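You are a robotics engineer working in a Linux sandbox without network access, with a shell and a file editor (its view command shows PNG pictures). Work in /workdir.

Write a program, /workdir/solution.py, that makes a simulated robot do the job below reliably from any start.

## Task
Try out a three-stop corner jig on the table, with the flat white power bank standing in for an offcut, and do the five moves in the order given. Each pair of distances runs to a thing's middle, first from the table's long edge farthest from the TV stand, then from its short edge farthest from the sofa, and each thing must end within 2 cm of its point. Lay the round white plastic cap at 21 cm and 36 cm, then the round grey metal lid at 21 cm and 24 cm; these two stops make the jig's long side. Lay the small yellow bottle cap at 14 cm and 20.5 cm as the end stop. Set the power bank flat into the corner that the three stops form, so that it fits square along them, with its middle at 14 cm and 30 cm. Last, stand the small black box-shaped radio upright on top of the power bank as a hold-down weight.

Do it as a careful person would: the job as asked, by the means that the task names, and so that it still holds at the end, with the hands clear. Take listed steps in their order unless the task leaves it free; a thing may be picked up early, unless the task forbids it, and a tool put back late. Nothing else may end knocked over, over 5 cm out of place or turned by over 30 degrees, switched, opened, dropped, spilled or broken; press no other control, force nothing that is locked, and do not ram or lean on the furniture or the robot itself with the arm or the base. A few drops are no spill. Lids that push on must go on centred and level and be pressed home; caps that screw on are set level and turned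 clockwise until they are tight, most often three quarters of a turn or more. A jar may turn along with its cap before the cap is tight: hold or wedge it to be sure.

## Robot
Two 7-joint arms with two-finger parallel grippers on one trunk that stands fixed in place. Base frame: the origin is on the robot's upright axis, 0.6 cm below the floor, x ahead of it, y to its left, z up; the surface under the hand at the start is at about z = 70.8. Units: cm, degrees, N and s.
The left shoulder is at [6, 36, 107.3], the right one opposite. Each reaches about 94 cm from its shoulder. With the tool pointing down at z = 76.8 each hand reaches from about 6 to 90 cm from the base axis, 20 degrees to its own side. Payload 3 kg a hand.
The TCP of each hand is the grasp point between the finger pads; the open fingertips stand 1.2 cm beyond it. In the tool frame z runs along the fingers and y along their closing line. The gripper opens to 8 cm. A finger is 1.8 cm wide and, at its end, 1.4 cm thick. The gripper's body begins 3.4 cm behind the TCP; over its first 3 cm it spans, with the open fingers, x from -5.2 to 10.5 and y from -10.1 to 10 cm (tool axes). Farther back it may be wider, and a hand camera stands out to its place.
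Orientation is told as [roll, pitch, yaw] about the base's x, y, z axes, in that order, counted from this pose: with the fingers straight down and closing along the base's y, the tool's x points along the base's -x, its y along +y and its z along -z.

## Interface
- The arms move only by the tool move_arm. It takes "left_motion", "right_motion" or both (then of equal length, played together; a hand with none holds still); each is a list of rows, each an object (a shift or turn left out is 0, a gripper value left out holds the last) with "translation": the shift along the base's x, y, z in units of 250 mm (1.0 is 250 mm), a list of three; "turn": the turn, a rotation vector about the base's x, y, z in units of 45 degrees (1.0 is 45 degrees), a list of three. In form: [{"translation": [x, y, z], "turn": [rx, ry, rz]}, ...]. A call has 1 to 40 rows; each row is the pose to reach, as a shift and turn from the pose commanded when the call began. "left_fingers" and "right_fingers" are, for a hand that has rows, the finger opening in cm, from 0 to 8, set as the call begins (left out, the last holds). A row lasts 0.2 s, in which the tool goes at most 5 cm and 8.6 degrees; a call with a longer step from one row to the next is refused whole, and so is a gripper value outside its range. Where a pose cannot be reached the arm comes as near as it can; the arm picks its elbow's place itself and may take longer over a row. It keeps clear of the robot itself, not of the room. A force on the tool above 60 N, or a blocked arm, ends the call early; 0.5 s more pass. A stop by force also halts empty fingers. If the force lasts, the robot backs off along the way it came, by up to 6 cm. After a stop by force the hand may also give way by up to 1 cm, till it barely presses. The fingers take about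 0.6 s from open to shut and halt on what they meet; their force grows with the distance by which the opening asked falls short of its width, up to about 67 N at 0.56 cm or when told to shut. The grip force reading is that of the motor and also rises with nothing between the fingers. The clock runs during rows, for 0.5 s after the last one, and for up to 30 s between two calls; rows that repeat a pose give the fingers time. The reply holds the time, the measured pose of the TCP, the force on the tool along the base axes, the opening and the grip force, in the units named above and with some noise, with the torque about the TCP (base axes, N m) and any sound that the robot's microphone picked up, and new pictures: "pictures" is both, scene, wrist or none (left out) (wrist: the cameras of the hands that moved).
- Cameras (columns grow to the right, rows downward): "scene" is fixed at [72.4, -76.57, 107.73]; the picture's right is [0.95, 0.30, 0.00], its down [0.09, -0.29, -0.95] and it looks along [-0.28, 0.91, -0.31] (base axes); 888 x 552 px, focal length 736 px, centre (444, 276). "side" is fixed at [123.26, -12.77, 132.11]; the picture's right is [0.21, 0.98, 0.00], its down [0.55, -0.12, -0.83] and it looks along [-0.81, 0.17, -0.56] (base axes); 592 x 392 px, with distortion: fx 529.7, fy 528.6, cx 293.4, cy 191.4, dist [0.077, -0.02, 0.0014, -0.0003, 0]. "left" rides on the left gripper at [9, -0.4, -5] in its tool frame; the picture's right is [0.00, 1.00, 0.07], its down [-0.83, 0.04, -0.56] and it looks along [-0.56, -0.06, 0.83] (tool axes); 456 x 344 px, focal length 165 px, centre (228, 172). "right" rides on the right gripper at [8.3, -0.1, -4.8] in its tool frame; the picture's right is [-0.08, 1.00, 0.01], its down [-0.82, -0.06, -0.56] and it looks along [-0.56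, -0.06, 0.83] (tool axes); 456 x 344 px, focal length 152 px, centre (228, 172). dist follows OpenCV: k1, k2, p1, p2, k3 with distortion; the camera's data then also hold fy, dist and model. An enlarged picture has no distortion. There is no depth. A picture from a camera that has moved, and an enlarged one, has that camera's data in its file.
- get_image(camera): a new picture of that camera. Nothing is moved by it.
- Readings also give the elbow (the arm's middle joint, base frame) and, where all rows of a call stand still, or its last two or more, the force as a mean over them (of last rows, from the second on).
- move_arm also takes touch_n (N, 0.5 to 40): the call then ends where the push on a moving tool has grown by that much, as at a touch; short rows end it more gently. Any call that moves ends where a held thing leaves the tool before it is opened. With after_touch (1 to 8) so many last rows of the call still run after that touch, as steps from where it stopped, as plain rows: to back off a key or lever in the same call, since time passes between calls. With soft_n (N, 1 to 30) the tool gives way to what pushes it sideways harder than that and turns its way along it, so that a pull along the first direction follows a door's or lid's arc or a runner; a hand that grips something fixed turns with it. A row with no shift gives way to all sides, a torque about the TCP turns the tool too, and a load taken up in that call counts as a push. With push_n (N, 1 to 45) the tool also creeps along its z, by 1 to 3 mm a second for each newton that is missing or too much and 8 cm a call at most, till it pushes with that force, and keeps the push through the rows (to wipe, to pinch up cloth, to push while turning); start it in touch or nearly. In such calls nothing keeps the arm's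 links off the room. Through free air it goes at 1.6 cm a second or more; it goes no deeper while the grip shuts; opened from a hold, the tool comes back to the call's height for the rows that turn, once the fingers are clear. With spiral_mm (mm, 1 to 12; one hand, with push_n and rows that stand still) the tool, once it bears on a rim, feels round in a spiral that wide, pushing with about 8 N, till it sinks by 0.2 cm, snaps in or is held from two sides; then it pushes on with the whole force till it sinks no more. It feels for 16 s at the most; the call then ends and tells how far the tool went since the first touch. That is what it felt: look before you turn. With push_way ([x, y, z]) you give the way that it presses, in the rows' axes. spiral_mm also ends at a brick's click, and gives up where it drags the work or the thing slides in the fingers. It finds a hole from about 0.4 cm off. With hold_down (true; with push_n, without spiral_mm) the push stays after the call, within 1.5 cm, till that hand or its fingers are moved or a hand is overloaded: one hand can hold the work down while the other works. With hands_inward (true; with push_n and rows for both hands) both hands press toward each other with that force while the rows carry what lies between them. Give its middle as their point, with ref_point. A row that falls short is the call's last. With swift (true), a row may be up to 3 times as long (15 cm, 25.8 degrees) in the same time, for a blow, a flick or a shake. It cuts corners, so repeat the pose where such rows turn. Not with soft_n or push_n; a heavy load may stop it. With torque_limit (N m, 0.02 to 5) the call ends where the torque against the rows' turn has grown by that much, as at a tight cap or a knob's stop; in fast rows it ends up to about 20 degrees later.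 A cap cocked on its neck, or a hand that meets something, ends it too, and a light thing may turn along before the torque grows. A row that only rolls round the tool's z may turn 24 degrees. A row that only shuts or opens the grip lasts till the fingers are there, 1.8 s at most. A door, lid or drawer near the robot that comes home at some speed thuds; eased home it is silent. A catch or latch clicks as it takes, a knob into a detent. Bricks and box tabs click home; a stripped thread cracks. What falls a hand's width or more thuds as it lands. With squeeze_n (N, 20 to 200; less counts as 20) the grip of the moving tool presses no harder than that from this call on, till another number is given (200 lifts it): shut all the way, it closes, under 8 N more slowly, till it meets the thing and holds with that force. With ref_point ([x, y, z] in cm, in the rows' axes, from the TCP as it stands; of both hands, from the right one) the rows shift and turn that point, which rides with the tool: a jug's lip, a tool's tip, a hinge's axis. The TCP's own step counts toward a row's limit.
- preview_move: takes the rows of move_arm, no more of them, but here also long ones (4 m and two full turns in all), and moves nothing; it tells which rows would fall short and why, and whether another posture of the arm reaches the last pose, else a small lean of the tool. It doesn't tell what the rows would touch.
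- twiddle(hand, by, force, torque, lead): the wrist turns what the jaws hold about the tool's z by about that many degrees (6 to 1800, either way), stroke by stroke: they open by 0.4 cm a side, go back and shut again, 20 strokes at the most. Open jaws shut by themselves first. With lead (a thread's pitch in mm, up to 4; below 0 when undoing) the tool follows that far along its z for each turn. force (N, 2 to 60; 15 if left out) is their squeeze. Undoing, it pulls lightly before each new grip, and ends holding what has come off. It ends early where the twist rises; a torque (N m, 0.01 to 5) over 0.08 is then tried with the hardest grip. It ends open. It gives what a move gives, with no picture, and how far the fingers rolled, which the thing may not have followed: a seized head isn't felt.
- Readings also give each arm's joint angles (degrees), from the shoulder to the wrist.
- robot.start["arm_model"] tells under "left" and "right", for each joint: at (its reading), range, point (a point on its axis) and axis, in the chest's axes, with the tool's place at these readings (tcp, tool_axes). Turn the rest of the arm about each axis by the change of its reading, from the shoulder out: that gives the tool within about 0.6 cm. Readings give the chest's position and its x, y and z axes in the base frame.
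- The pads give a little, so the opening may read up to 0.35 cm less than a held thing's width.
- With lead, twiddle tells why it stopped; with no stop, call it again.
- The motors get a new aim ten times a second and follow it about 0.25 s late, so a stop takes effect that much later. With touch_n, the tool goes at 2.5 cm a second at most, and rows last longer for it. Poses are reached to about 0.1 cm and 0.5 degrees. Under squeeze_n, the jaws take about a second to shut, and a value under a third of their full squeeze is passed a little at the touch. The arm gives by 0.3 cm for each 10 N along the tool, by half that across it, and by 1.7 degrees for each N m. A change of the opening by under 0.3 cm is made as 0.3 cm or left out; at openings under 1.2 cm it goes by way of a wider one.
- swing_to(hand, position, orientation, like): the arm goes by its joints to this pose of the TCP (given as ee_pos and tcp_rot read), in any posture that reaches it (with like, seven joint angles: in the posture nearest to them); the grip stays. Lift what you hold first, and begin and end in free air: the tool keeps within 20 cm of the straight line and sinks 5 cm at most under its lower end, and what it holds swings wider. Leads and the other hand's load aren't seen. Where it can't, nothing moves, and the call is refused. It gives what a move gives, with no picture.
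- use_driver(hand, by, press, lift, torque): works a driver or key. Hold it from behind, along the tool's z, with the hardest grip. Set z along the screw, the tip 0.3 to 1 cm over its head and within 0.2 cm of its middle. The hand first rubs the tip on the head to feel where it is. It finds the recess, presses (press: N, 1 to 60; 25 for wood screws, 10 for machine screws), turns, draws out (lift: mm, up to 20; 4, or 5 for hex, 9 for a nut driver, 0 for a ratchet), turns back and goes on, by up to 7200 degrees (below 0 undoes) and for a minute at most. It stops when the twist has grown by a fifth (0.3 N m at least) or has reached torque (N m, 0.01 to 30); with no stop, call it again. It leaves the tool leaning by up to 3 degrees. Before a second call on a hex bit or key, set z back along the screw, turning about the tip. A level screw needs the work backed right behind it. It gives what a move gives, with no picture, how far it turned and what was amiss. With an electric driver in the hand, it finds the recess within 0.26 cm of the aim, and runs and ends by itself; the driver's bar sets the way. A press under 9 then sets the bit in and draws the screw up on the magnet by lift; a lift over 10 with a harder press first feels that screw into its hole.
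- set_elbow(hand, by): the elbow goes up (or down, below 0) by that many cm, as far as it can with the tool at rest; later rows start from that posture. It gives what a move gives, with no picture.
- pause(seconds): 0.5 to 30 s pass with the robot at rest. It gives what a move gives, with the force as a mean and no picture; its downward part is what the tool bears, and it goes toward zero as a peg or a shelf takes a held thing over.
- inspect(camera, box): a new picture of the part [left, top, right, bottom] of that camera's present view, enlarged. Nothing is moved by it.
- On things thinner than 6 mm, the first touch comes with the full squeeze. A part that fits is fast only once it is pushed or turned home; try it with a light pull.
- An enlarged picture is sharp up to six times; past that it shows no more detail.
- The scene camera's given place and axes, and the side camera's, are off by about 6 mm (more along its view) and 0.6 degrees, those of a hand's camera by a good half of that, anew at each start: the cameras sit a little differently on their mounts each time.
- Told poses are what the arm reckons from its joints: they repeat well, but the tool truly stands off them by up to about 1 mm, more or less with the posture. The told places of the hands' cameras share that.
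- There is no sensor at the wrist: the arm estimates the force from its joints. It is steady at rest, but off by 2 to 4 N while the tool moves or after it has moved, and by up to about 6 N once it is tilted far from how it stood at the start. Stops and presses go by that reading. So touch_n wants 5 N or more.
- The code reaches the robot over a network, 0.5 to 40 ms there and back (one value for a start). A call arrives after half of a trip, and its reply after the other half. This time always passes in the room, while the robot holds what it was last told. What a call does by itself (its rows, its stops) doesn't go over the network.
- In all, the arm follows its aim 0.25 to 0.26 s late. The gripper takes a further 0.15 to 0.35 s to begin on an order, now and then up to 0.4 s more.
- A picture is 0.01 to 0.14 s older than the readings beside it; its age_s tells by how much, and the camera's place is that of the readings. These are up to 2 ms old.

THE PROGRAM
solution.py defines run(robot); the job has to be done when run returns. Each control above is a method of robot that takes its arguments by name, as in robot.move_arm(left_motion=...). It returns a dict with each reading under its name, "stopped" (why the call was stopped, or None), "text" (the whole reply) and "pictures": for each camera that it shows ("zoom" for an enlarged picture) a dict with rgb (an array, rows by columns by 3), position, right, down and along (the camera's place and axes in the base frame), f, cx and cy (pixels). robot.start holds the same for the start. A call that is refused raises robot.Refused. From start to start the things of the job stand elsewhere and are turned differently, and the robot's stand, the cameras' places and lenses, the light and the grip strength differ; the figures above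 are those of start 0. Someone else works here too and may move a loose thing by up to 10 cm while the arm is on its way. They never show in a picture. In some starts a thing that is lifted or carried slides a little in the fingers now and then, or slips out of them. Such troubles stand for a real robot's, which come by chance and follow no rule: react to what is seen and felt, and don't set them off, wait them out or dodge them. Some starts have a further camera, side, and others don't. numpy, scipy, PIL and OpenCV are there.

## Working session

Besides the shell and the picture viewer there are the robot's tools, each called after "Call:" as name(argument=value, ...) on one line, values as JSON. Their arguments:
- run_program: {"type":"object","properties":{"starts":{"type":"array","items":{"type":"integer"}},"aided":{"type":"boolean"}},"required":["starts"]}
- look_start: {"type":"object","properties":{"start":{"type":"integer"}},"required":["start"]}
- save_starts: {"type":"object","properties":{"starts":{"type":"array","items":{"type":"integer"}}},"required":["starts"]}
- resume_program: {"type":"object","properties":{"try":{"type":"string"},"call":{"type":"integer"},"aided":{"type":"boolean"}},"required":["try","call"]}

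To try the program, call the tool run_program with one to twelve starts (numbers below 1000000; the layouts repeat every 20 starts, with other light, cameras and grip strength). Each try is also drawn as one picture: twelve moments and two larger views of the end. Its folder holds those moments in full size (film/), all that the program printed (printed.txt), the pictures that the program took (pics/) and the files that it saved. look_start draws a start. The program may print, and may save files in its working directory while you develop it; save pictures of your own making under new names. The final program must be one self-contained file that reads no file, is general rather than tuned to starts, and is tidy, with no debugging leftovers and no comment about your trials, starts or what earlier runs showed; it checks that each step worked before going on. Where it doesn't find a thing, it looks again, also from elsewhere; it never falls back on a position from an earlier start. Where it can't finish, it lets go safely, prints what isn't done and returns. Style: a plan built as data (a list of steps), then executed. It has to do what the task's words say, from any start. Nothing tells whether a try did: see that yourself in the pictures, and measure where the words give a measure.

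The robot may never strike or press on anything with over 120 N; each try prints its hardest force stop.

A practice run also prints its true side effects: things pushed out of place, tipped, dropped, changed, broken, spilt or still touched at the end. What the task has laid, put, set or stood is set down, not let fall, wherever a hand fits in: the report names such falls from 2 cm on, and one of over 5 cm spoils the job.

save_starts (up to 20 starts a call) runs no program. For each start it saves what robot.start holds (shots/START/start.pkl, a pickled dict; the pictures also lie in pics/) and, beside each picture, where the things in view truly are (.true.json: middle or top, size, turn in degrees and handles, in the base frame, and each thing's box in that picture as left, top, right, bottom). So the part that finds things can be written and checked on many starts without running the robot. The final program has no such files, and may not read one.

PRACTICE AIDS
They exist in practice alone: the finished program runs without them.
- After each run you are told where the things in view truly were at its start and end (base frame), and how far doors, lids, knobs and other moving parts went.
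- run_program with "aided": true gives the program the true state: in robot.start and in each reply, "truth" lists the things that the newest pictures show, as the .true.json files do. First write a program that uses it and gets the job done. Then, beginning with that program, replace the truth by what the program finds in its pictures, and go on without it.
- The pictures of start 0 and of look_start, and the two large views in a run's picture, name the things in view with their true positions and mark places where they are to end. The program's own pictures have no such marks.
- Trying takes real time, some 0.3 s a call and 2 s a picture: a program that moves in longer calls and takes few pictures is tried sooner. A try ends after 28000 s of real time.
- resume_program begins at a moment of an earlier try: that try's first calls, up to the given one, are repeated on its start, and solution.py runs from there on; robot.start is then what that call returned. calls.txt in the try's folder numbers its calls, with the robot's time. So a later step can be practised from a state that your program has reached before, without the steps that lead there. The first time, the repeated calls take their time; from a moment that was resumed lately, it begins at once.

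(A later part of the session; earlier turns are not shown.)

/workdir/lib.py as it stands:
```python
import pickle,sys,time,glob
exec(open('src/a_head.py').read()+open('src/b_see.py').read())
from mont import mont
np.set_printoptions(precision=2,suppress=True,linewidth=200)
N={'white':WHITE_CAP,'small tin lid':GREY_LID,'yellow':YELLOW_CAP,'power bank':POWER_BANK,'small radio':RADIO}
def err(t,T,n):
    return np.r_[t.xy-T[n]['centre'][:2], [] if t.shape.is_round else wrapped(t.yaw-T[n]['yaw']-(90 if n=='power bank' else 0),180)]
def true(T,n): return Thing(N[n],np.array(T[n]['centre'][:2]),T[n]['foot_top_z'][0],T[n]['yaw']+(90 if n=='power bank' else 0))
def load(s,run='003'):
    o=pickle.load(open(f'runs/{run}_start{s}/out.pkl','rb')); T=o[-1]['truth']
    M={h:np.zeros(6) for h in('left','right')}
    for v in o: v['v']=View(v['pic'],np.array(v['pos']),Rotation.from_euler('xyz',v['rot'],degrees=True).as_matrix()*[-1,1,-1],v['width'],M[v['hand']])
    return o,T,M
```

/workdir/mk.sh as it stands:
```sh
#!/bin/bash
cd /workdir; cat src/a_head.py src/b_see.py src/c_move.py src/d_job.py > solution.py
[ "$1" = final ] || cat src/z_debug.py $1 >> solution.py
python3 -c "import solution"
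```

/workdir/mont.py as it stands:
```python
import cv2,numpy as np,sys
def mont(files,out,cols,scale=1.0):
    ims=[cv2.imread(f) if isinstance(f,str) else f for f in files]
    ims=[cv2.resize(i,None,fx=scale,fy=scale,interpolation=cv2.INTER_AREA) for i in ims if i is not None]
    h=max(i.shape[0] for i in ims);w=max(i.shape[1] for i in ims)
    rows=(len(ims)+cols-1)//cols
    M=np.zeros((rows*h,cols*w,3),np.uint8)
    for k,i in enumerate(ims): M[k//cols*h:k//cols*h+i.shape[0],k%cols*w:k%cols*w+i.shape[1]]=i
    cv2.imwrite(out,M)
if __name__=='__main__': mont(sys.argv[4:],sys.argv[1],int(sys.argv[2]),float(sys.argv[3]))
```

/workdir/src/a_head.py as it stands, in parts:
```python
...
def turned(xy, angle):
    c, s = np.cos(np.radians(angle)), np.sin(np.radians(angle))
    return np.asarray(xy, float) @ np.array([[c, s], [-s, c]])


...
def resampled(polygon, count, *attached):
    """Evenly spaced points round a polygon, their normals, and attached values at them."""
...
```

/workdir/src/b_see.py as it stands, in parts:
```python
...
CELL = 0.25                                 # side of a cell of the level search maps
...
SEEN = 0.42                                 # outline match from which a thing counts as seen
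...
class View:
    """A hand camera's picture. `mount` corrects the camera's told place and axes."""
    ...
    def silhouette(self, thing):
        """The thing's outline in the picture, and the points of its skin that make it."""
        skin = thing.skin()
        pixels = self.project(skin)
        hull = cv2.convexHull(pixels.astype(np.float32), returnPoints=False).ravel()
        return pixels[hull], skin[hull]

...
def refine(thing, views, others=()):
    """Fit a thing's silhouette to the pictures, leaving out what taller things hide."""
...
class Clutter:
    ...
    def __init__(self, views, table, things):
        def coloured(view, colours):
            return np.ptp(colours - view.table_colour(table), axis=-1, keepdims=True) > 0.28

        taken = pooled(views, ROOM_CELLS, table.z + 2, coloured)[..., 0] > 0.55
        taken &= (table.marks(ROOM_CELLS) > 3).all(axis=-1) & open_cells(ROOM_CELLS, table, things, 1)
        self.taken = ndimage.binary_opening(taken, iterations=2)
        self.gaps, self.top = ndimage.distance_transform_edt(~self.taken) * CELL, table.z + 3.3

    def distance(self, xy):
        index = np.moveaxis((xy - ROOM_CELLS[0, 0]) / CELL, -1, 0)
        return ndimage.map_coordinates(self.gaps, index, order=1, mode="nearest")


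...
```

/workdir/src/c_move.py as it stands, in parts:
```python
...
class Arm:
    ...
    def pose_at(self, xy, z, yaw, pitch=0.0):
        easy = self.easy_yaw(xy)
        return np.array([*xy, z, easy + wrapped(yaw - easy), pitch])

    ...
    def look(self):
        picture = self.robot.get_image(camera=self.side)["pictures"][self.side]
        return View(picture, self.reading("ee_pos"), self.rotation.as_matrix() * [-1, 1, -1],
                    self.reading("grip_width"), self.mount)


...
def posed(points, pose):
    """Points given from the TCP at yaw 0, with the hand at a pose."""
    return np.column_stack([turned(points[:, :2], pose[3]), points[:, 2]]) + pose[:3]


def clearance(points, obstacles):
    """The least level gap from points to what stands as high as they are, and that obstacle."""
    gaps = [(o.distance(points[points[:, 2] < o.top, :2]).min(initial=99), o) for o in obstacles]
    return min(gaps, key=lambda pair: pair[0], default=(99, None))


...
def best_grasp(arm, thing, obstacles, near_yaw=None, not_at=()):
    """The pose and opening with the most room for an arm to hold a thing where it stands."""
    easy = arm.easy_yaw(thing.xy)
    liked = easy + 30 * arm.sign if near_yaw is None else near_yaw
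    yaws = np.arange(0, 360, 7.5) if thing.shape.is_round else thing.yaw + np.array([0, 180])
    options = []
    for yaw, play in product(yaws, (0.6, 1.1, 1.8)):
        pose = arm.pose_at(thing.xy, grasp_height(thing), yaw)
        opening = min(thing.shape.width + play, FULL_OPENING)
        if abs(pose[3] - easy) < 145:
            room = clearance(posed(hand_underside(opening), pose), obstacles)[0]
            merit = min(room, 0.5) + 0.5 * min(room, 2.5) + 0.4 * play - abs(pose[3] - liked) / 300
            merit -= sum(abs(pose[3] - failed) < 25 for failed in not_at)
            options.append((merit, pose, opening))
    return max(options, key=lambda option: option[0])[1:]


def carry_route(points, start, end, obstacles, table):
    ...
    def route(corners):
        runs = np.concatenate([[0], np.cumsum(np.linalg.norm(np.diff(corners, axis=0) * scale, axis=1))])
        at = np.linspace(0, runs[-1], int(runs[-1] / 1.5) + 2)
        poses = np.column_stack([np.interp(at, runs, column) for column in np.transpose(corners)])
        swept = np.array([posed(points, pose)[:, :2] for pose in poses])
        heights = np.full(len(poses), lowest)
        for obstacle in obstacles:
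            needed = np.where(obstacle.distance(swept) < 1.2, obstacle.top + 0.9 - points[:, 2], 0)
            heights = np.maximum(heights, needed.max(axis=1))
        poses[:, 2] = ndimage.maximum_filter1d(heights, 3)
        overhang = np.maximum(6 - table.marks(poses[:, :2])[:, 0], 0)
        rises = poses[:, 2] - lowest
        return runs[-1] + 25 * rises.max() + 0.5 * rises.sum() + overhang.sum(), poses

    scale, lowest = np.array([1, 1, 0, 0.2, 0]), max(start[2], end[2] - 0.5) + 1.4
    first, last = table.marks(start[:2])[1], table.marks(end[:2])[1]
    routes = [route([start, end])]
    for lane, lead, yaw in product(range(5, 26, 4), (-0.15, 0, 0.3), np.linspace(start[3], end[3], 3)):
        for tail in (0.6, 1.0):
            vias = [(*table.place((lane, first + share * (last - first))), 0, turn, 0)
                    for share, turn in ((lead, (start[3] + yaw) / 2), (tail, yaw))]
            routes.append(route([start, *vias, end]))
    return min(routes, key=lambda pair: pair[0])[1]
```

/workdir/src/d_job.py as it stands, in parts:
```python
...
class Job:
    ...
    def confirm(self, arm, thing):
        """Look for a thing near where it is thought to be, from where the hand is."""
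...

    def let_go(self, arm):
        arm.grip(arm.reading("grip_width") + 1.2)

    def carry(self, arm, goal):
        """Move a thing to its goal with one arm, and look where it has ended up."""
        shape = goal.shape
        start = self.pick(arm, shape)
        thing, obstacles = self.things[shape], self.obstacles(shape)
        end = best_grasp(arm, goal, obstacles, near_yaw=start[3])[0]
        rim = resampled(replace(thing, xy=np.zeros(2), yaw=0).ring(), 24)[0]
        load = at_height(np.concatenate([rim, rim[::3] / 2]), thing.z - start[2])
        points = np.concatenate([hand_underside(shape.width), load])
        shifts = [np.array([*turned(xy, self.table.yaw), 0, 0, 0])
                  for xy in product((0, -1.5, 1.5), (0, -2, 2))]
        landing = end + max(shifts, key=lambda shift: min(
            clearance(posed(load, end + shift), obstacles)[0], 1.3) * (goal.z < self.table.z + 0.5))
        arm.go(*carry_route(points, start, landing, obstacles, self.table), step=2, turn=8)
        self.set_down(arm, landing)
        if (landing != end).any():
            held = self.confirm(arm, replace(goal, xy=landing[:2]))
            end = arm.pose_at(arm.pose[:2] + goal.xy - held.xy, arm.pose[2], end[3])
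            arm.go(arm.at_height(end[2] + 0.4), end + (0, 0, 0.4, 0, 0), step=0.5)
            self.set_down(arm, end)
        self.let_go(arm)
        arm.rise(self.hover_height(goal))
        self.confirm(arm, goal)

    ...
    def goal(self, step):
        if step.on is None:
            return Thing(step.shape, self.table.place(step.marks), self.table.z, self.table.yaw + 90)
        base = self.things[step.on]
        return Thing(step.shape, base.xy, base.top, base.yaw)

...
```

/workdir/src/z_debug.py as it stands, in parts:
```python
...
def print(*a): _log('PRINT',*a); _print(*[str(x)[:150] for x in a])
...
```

```bash
cd /workdir; grep -n -A14 'execute ( power' runs/004_start0/log.txt | cut -c1-230;  grep -B8 -m1 "bank isn't" runs/004_start0/log.txt | cut -c1-230; echo; grep -B9 -A6 -m1 'PRINT' runs/004_start3/log.txt | cut -c1-230; grep -e execute -e END -e touch_t -e find_t runs/004_start0/log.txt | cut -c1-330; ls runs/004_start0/pics | sed -n 10,14p; du -sh runs/004_start0
```

```text
153:187s #111 >> execute ( power bank)
154-187s #111 best_grasp (left <power bank [67.64 19.06] z70.81 y87.6>) -> ([ 67.64  19.06  72.21 -92.38   0.  ] 8.00)
155-187s #111 best_grasp (right <power bank [ 54.77 -25.26] z70.81 y87.0>) -> ([ 54.77 -25.26  72.21  86.99   0.  ] 8.00)
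156-187s #111 >> carry ( left <power bank [52.98 16.89] z70.81 y87.0>)
157-187s #111 best_grasp (left <power bank [67.64 19.06] z70.81 y87.6>) -> ([ 67.64  19.06  72.21 -92.38   0.  ] 8.00)
158-190s #112   move right [ 33. -52. 102.  -0.   0.] {} err [ 0.02  0.03 -0.01 -0.1   0.1 ] F [-0.2 -0.4  0.7] w 5.18 0.1 
159-193s #113   move left [ 67.64  19.06  87.81 -92.38   0.  ] {'fingers': 8.0} err [ 0.   -0.11 -0.04 -0.12 -0.2 ] F [-0.4 -1.7  0.8] w 8.0 0.1 
160-193s #114 search (power bank (v36)) -> (<power bank [67.39 18.81] z70.81 y86.0> 0.73)
161-193s #114 refine () -> (<power bank [67.23 18.81] z70.81 y87.5> 0.88)
162-194s #115   move left [ 67.23  18.81  87.77 -92.45   0.  ] {} err [ 0.02 -0.04  0.04  0.05  0.4 ] F [ 0.4 -1.3  0.2] w 8.0 0.1 
163-201s #117   move left [ 67.23  18.81  74.41 -92.45   0.  ] {'step': 0.5, 'touch_n': 8} err [ 0.05  0.03 -0.03  0.05 -0.1 ] F [ 1.6 -1.2  2.9] w 8.0 0.1 
164-202s #118   move left [ 67.23  18.81  72.21 -92.45   0.  ] {'step': 0.3, 'touch_n': 8} err [0.13 0.07 1.91 0.15 0.1 ] F [ 0.7 -2.1  3.4] w 8.0 0.1 stopped in row 4 (left hand): the force on the tool changed by as much as was a
165-202s #118 PRINT power bank: the hand met something on its way down to the power bank
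166-202s #118 >> recover ()
167-204s #119   move left [ 67.36  18.88  87.81 -92.3    0.  ] {'step': 3} err [-0.06  0.03  0.01  0.   -0.1 ] F [ 1.5 -1.5  1.8] w 8.0 0.1 
369s #210 route 28 max lift 1.4 [[10, 72], [9, 60], [9, 48], [12, 36]]
374s #211    TRUE power bank [51.7, -13.0, 73.0] -3.0 0
376s #212    TRUE power bank [53.4, -23.3, 73.0] -3.0 0
376s #212   move right [ 53.38 -23.19  73.61  86.99   0.  ] {'step': 2, 'turn': 8} err [ 0.04  0.02 -0.01  0.21 -0.1 ] F [-0.2  0.6 -1.7] w 6.76 39.7 
378s #213    TRUE power bank [53.4, -23.4, 71.6] -3.0 0
378s #213   move right [ 53.38 -23.19  71.41  86.99   0.  ] {'step': 0.25, 'touch_n': 6} err [ 0.02 -0.03  0.81  0.21 -0.1 ] F [ 0.5 -0.2 -2.5] w 6.76 39.2 stopped in row 8 (right hand): the force on the tool changed by as much as
378s #214 search (power bank (v66)) -> (<power bank [ 51.88 -23.69] z70.81 y-78.0> 0.10)
378s #214 refine () -> (<power bank [ 52.58 -23.19] z70.81 y-78.7> 0.36)
378s #214 PRINT power bank: the power bank isn't where it was thought to be

146s #92   move right [42.52  3.96 73.21 67.5   0.  ] {'step': 0.5, 'touch_n': 8} err [-0.04 -0.05  0.01  0.2  -0.3 ] F [ 0.8 -0.6  0.8] w 7.98 0.1 
148s #93   move right [42.52  3.96 71.21 67.5   0.  ] {'step': 0.3, 'touch_n': 8} err [ 0.04  0.06 -0.07  0.1   0.3 ] F [-0.7  0.   1.2] w 7.98 0.0 
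151s #94    TRUE small tin lid [42.5, 3.8, 70.5] -110.0 0
151s #94 grip (right 0) -> 6.08
151s #94 best_grasp (right <grey lid [ 54.22 -23.74] z69.81 y91.5>) -> ([ 54.22 -23.74  71.21  67.5    0.  ] 8.00)
151s #94 route 24 max lift 7.1 [[10, 52], [9, 40], [14, 31]]
156s #95    TRUE small tin lid [45.4, -16.2, 71.8] -110.0 0
158s #96    TRUE small tin lid [51.6, -21.6, 70.5] -107.0 0
158s #96   move right [ 54.22 -23.74  72.61  67.5    0.  ] {'step': 2, 'turn': 8} err [ 0.04 -0.1  -0.    0.3   0.2 ] F [-1.4 -0.3  1. ] w 5.3 0.0 stopped in row 9 (right hand): the held thing left the tool; the commanded pose is 
158s #96 PRINT grey lid: stopped in row 9 (right hand): the held thing left the tool; the commanded pose is now the measured one
158s #96 >> recover ()
160s #97   move right [ 54.26 -23.84  86.81  67.8    0.  ] {'step': 3} err [-0.07  0.01 -0.05  0.1   0.  ] F [-0.4 -0.9  0.6] w 1.7 0.1 
162s #98 grip (right 8.00) -> 8.00
162s #98 >> survey ( grey lid)
165s #99   move right [ 60. -12. 102.   0.  20.] {} err [-0.09 -0.03  0.04 -0.1   0.2 ] F [-0.7 -1.1 -2.1] w 8.0 0.1 
167s #101   move right [ 40. -10. 102.   0.   0.] {} err [ 0.1   0.01 -0.05 -0.4  -0.3 ] F [ 0.1 -1.9  1.2] w 8.0 0.1 
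21s #18 find_table ((v0 v1 v2 v3 v4 v5 v6 v7)) -> (<table [ 39.33 -54.54] z70.50 y-2.51> 0.73)
40s #25 touch_table ( right) -> 70.81
99s #73 find_table ((v22 v23 v24 v25 v26 v27 v28 v29)) -> (<table [ 39.21 -54.49] z70.81 y-3.01> 0.78)
99s #73 >> execute ( white cap)
133s #86 >> execute ( grey lid)
161s #99 >> execute ( yellow cap)
187s #111 >> execute ( power bank)
442s #251 END <table [ 39.21 -54.49] z70.81 y-3.01> [array([ 0.13,  0.16, -0.87, -0.13,  0.05,  0.59]), array([-0.05,  0.24,  0.08, -0.3 , -0.2 ,  0.04])] [('radio', array([10.54, 97.19])), ('yellow cap', array([14.07, 20.52])), ('power bank', array([12.56, 31.92])), ('white cap', array([21.03, 36.16])), ('grey lid', array([20.9
003_right.png
006_right.json
006_right.png
008_right.json
008_right.png
22M	runs/004_start0
```

```bash
cd /workdir; cat >> lib.py <<'E'
def loadrun(d):
    d='runs/'+d; o=pickle.load(open(d+'/views.pkl','rb'))
    for v in o:
        v['file']=f"{d}/pics/{v['call']:03d}_{v['hand']}.png"
    return o
def mkview(v):
    v['pic']['rgb']=cv2.imread(v['file'])[...,::-1]
    return View(v['pic'],np.array(v['pos']),Rotation.from_euler('xyz',v['rot'],degrees=True).as_matrix()*[-1,1,-1],v['width'],v['mount'])
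def draw(view,things,k=1):
    im=cv2.resize(view.rgb[...,::-1].astype(np.uint8),None,fx=k,fy=k)
    for t,c in zip(things,[(0,0,255),(0,255,0),(255,0,0)]*3):
        for q in resampled(view.silhouette(t)[0],50)[0]: cv2.circle(im,tuple(np.rint((q+.5)*k-.5).astype(int)),1,c,-1)
    return im
E
cat > t2.py <<'E'
from lib import *
ims=[]
o=loadrun('004_start0')
for n in (36,66):
    v=mkview(o[n]); t=true(o[n]['truth'],'power bank'); r,m=refine(t,[v]); print(err(r,o[n]['truth'],'power bank'),m); ims.append(draw(v,[t]))
o=loadrun('004_start3')
for x in [x for x in o if x['pos'][2]<73][:2]:
    v=mkview(x); t=true(x['truth'],'power bank'); r,m=refine(t,[v]); print(err(r,x['truth'],'power bank'),m); ims.append(draw(v,[t]))
mont(ims,'v/a.png',4)
E
python3 t2.py
```

```text
[ WARN:0@0.220] global loadsave.cpp:275 findDecoder imread_('runs/004_start0/pics/114_left.png'): can't open/read file: check file path/integrity
Traceback (most recent call last):
  File "/workdir/t2.py", line 5, in <module>
    v=mkview(o[n]); t=true(o[n]['truth'],'power bank'); r,m=refine(t,[v]); print(err(r,o[n]['truth'],'power bank'),m); ims.append(draw(v,[t]))
  File "/workdir/lib.py", line 20, in mkview
    v['pic']['rgb']=cv2.imread(v['file'])[...,::-1]
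                    ~~~~~~~~~~~~~~~~~~~~~^^^^^^^^^^
TypeError: 'NoneType' object is not subscriptable
```

View /workdir/v/a.png

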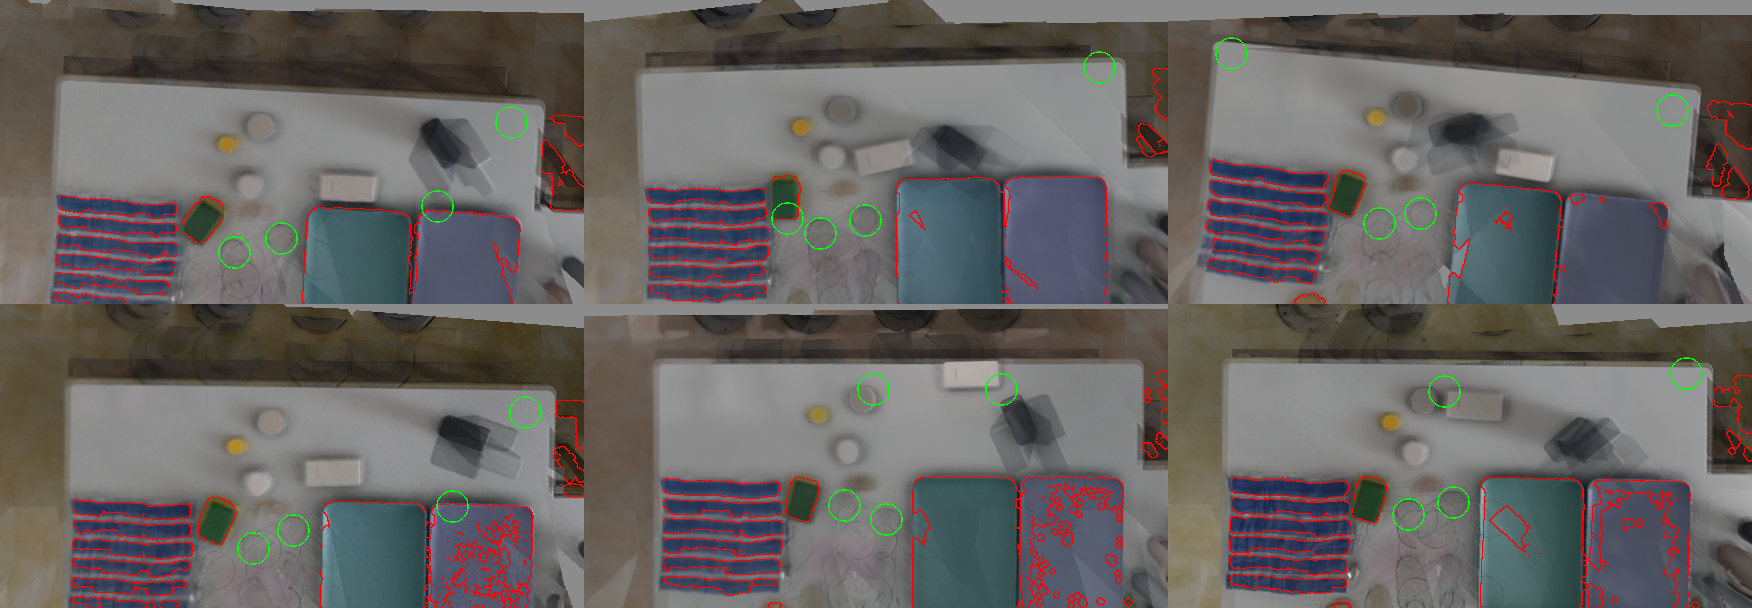

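```bash
cd /workdir; ls runs/004_start0/pics/*.png | xargs -n1 basename | sed 's/.png//' | tr '\n' ' '; python3 -c "
import pickle; print([v['call'] for v in pickle.load(open('runs/004_start0/views.pkl','rb'))])"
```

```text
000_left 000_right 000_scene 000_side 003_right 006_right 008_right 010_right 014_left 016_left 019_left 021_left 034_right 036_right 039_right 041_right 043_right 046_right 048_right 052_left 055_left 057_left 059_left 062_left 064_left 066_left 070_right 072_right 075_right 077_right 081_left 083_left 085_left 088_left 092_right 105_right 107_right 121_right 123_right 135_right 139_left 149_right 151_right 154_right 156_right 159_left 161_left 163_left 166_left 168_left 178_right 181_right 183_right 185_right 188_left 190_left 192_left 195_left 197_left 207_right 210_right 212_right 214_right 217_left 219_left 221_left 223_left 226_left 237_left 240_right 250_right 257_right 259_right 261_right 263_right 266_left 268_left 271_left 273_left 276_right 285_right [3, 5, 7, 9, 12, 14, 16, 18, 28, 30, 32, 34, 36, 38, 40, 43, 45, 47, 49, 51, 53, 55, 58, 60, 62, 64, 67, 69, 71, 73, 76, 86, 88, 99, 101, 111, 114, 123, 125, 127, 129, 132, 134, 136, 138, 140, 149, 151, 153, 155, 158, 160, 162, 164, 166, 175, 177, 179, 181, 184, 186, 188, 190, 192, 202, 205, 214, 220, 222, 224, 226, 229, 231, 233, 235, 238, 246]
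```

```bash
cd /workdir; python3 - <<'E'
s=open('lib.py').read()
s=s.replace('''    for v in o:
        v['file']=f"{d}/pics/{v['call']:03d}_{v['hand']}.png"
''','''    fs=sorted([f for f in glob.glob(d+'/pics/*.png') if '/000_' not in f],key=lambda f:int(f.split('/')[-1].split('_')[0]))
    for v,f in zip(o,fs): v['file']=f
''')
open('lib.py','w').write(s)
E
python3 t2.py
```

```text
[0.13 0.09 0.55] 0.8807652917596943
[-0.14 -0.18  0.36] 0.6826472271960075
[-0.02 -0.08  0.11] 0.900385153783642
[ 0.02  0.02 -0.41] 0.7657441098906177
```

View /workdir/v/a.png

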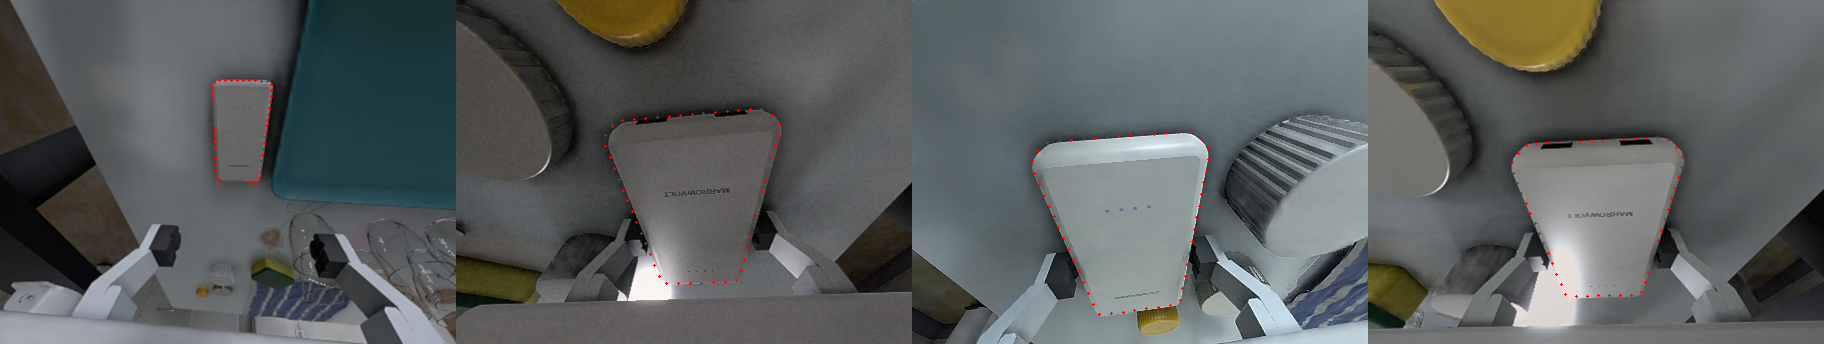

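```bash
cd /workdir; cat > ed.py <<'E'
def ed(f,*pairs):
    s=open('src/'+f).read()
    for a,b in zip(pairs[::2],pairs[1::2]):
        assert s.count(a)==1,(s.count(a),a)
        s=s.replace(a,b)
    open('src/'+f,'w').write(s)
E
python3 - <<'E'
from ed import ed
ed('b_see.py','''        self.gaps, self.top = ndimage.distance_transform_edt(~self.taken) * CELL, table.z + 3.3
''','''        outside, inside = (ndimage.distance_transform_edt(m) for m in (~self.taken, self.taken))
        self.gaps, self.top = (outside - inside) * CELL, table.z + 3.3
''')
ed('c_move.py','''        for obstacle in obstacles:
            needed = np.where(obstacle.distance(swept) < 1.2, obstacle.top + 0.9 - points[:, 2], 0)
''','''        for obstacle, margin in zip(obstacles, margins):
            needed = np.where(obstacle.distance(swept) < margin, obstacle.top + 0.9 - points[:, 2], 0)
''','''    first, last = table''','''    margins = [np.clip(min(clearance(posed(points, pose), [obstacle])[0] for pose in (start, end)) - 0.2,
                       0.2, 1.5) for obstacle in obstacles]
    first, last = table''',
'''product(yaws, (0.6, 1.1, 1.8))''','''product(yaws, (0.45,) if not_at else (0.55, 1.1, 1.8))''')
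ed('d_job.py','''            held = self.confirm(arm, replace(goal, xy=landing[:2]))
            end = arm.pose_at(arm.pose[:2] + goal.xy - held.xy, arm.pose[2], end[3])
''','''            end = arm.pose_at(goal.xy - self.slide(arm, goal), arm.pose[2], end[3])
''','''    def let_go(self, arm):''','''    def slide(self, arm, thing):
        """How far the middle of a held thing that rests on the table is from the TCP."""
        views, pose = [arm.look()], arm.pose
        along = turned((1, 0), pose[3])
        held, match = max((refine(replace(thing, xy=pose[:2] + shift * along), views)
                           for shift in np.arange(-2.4, 2.5, 0.4)), key=lambda fit: fit[1])
        return along * ((held.xy - pose[:2]) @ along) * (match > SEEN)

    def let_go(self, arm):''')
E
./mk.sh
```

```text
(no output)
```

Call:
run_program(starts=[0,3,4,10,19], aided=true)

```text
start 0: the program ran to its end; ended at 458 s after 255 calls; force stops 0; side effects: none; picture: runs/005_start0/film.png
truly, at the start (base frame, cm): lid middle [66.1, -6.2, 72.3], turned -150.0 degrees; table top [87.9, 4.9, 70.8], turned -93.0 degrees; small tin lid middle [51.8, -3.0, 71.5], turned -50.0 degrees; lid middle [56.3, -11.5, 71.6], turned -60.0 degrees; power bank middle [67.1, 18.7, 71.6], turned -3.0 degrees; small radio middle [54.8, 41.9, 76.3], turned -147.0 degrees; dimpled glass middle [79.3, 1.8, 75.1], turned -119.0 degrees; sponge middle [75.0, -17.4, 72.4]; tray middle [90.9, 20.6, 71.9], turned -94.0 degrees
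truly, at the end (base frame, cm): lid middle [62.2, -19.7, 72.3], turned -150.0 degrees; table top [87.9, 4.9, 70.8], turned -93.0 degrees; small tin lid middle [61.3, -32.1, 71.5], turned -50.0 degrees; lid middle [54.4, -34.8, 71.6], turned -60.0 degrees; power bank middle [54.7, -25.3, 71.6], turned -3.0 degrees; small radio middle [54.8, -25.3, 77.9], turned 86.0 degrees
grey lid: stopped in row 7 (right hand): the held thing left the tool; the commanded pose is now the measured one
power bank: the hand met something on its way down to the power bank
power bank: stopped in row 12 (left hand): the held thing left the tool; the commanded pose is now the measured one

start 3: the program ran to its end; ended at 291 s after 161 calls; force stops 0; side effects: none; picture: runs/005_start3/film.png
truly, at the start (base frame, cm): lid middle [55.8, 1.3, 71.3], turned -134.0 degrees; table top [77.6, 15.0, 69.8], turned -88.0 degrees; small tin lid middle [42.3, 3.9, 70.5], turned -110.0 degrees; lid middle [47.4, -6.2, 70.5], turned -53.0 degrees; power bank middle [48.0, 36.1, 70.6], turned 10.0 degrees; small radio middle [45.7, 14.2, 75.3], turned -113.0 degrees; dimpled glass middle [69.8, 10.8, 74.0], turned -80.0 degrees; dimpled glass middle [70.8, -0.2, 74.0], turned -92.0 degrees; dimpled glass middle [80.9, 10.2, 74.0], turned -166.0 degrees; sponge middle [67.5, -9.8, 71.4]; tray middle [79.3, 30.9, 70.8], turned -89.0 degrees; dish cloth middle [77.9, -29.9, 69.9], its own corners [[62.5, -45.9, 69.9], [92.8, -45.3, 69.9], [92.8, -14.9, 69.9], [62.5, -15.5, 69.9]], 100% lying open; dimpled glass middle [82.5, -3.2, 74.0], turned -129.0 degrees; dimpled glass middle [91.3, 10.9, 74.0], turned -65.0 degrees; teaspoon middle [81.9, -13.2, 70.5], turned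 1.0 degrees
truly, at the end (base frame, cm): lid middle [53.9, -11.8, 71.3], turned -149.0 degrees; table top [77.6, 15.0, 69.8], turned -88.0 degrees; small tin lid middle [54.2, -23.9, 70.5], turned -110.0 degrees; lid middle [47.3, -27.4, 70.5], turned -90.0 degrees; power bank middle [47.1, -17.8, 70.6], turned 2.0 degrees; small radio middle [47.2, -17.9, 76.9], turned -89.0 degrees

start 4: the program ran to its end; ended at 286 s after 161 calls; force stops 0; side effects: none; picture: runs/005_start4/film.png
truly, at the start (base frame, cm): lid middle [59.4, -9.4, 71.3], turned -44.0 degrees; table top [81.4, 0.2, 69.8], turned -95.0 degrees; small tin lid middle [46.5, -8.1, 70.5], turned -52.0 degrees; lid middle [49.5, -16.2, 70.5], turned -50.0 degrees; power bank middle [61.4, 20.8, 70.6], turned -10.0 degrees; small radio middle [52.2, 6.5, 75.3], turned 107.0 degrees; sponge middle [68.3, -23.2, 71.4]; dish cloth middle [76.2, -44.5, 69.9], its own corners [[58.9, -58.5, 69.9], [89.1, -61.6, 69.9], [92.8, -31.4, 69.9], [62.7, -28.3, 69.9]], 100% lying open; dimpled glass middle [73.5, -4.7, 74.1], turned -133.0 degrees; dimpled glass middle [75.3, -15.4, 74.1], turned -90.0 degrees; teaspoon middle [82.2, -28.4, 70.5], turned -6.0 degrees
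truly, at the end (base frame, cm): lid middle [54.4, -23.3, 71.3], turned -29.0 degrees; table top [81.4, 0.2, 69.8], turned -95.0 degrees; small tin lid middle [53.3, -35.2, 70.5], turned -52.0 degrees; lid middle [46.1, -38.0, 70.5], turned -80.0 degrees; power bank middle [46.9, -28.6, 70.6], turned -6.0 degrees; small radio middle [46.9, -28.6, 76.9], turned 85.0 degrees

start 10: the program ran to its end; ended at 286 s after 161 calls; force stops 0; side effects: none; picture: runs/005_start10/film.png
truly, at the start (base frame, cm): lid middle [60.3, 4.0, 70.8], turned -139.0 degrees; table top [79.5, 18.9, 69.3], turned -83.0 degrees; small tin lid middle [45.0, 5.5, 70.0], turned -56.0 degrees; lid middle [50.0, -4.8, 70.1], turned -40.0 degrees; power bank middle [52.1, 27.5, 70.1], turned -12.0 degrees; small radio middle [35.6, 41.6, 74.8], turned -31.0 degrees; sponge middle [71.7, -6.7, 70.9]; dimpled glass middle [72.8, 14.2, 73.6], turned -73.0 degrees; dish cloth middle [83.9, -25.9, 69.4], its own corners [[69.9, -43.1, 69.4], [100.0, -39.8, 69.4], [97.3, -9.6, 69.4], [67.2, -12.9, 69.4]], 100% lying open; dimpled glass middle [76.4, 3.4, 73.6], turned -63.0 degrees; teaspoon middle [86.3, -8.8, 70.0], turned 6.0 degrees; tray middle [79.8, 34.9, 70.4], turned -84.0 degrees
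truly, at the end (base frame, cm): lid middle [58.2, -9.7, 70.8], turned -161.0 degrees; table top [79.5, 18.9, 69.3], turned -83.0 degrees; small tin lid middle [59.7, -21.5, 70.0], turned -56.0 degrees; lid middle [53.2, -25.9, 70.1], turned -40.0 degrees; power bank middle [52.0, -16.4, 70.1], turned 6.0 degrees; small radio middle [52.0, -16.4, 76.4], turned -84.0 degrees

start 19: the program ran to its end; ended at 316 s after 184 calls; force stops 0; side effects: none; picture: runs/005_start19/film.png
truly, at the start (base frame, cm): lid middle [56.0, -15.3, 72.3], turned -74.0 degrees; table top [79.5, -3.9, 70.8], turned -96.0 degrees; small tin lid middle [44.8, -10.4, 71.5], turned -47.0 degrees; lid middle [45.7, -19.1, 71.5], turned -41.0 degrees; power bank middle [52.4, 5.0, 71.6], turned -26.0 degrees; small radio middle [37.9, 0.7, 76.3], turned -141.0 degrees; sponge middle [66.0, -27.0, 72.4]; dimpled glass middle [71.1, -6.6, 75.0], turned -109.0 degrees; dish cloth middle [73.5, -48.4, 70.8], its own corners [[56.0, -62.1, 70.8], [86.0, -65.7, 70.9], [90.3, -35.6, 70.8], [60.2, -32.0, 70.8]], 100% lying open; dimpled glass middle [72.2, -18.0, 75.0], turned -65.0 degrees; teaspoon middle [79.7, -32.4, 71.5], turned -7.0 degrees
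truly, at the end (base frame, cm): lid middle [52.2, -27.0, 72.3], turned -74.0 degrees; table top [79.5, -3.9, 70.8], turned -96.0 degrees; small tin lid middle [50.9, -38.9, 71.5], turned -47.0 degrees; lid middle [43.6, -41.5, 71.5], turned -41.0 degrees; power bank middle [44.6, -32.2, 71.6], turned -7.0 degrees; small radio middle [44.7, -32.2, 77.9], turned -97.0 degrees
power bank: the hand met something on its way down to the power bank
```

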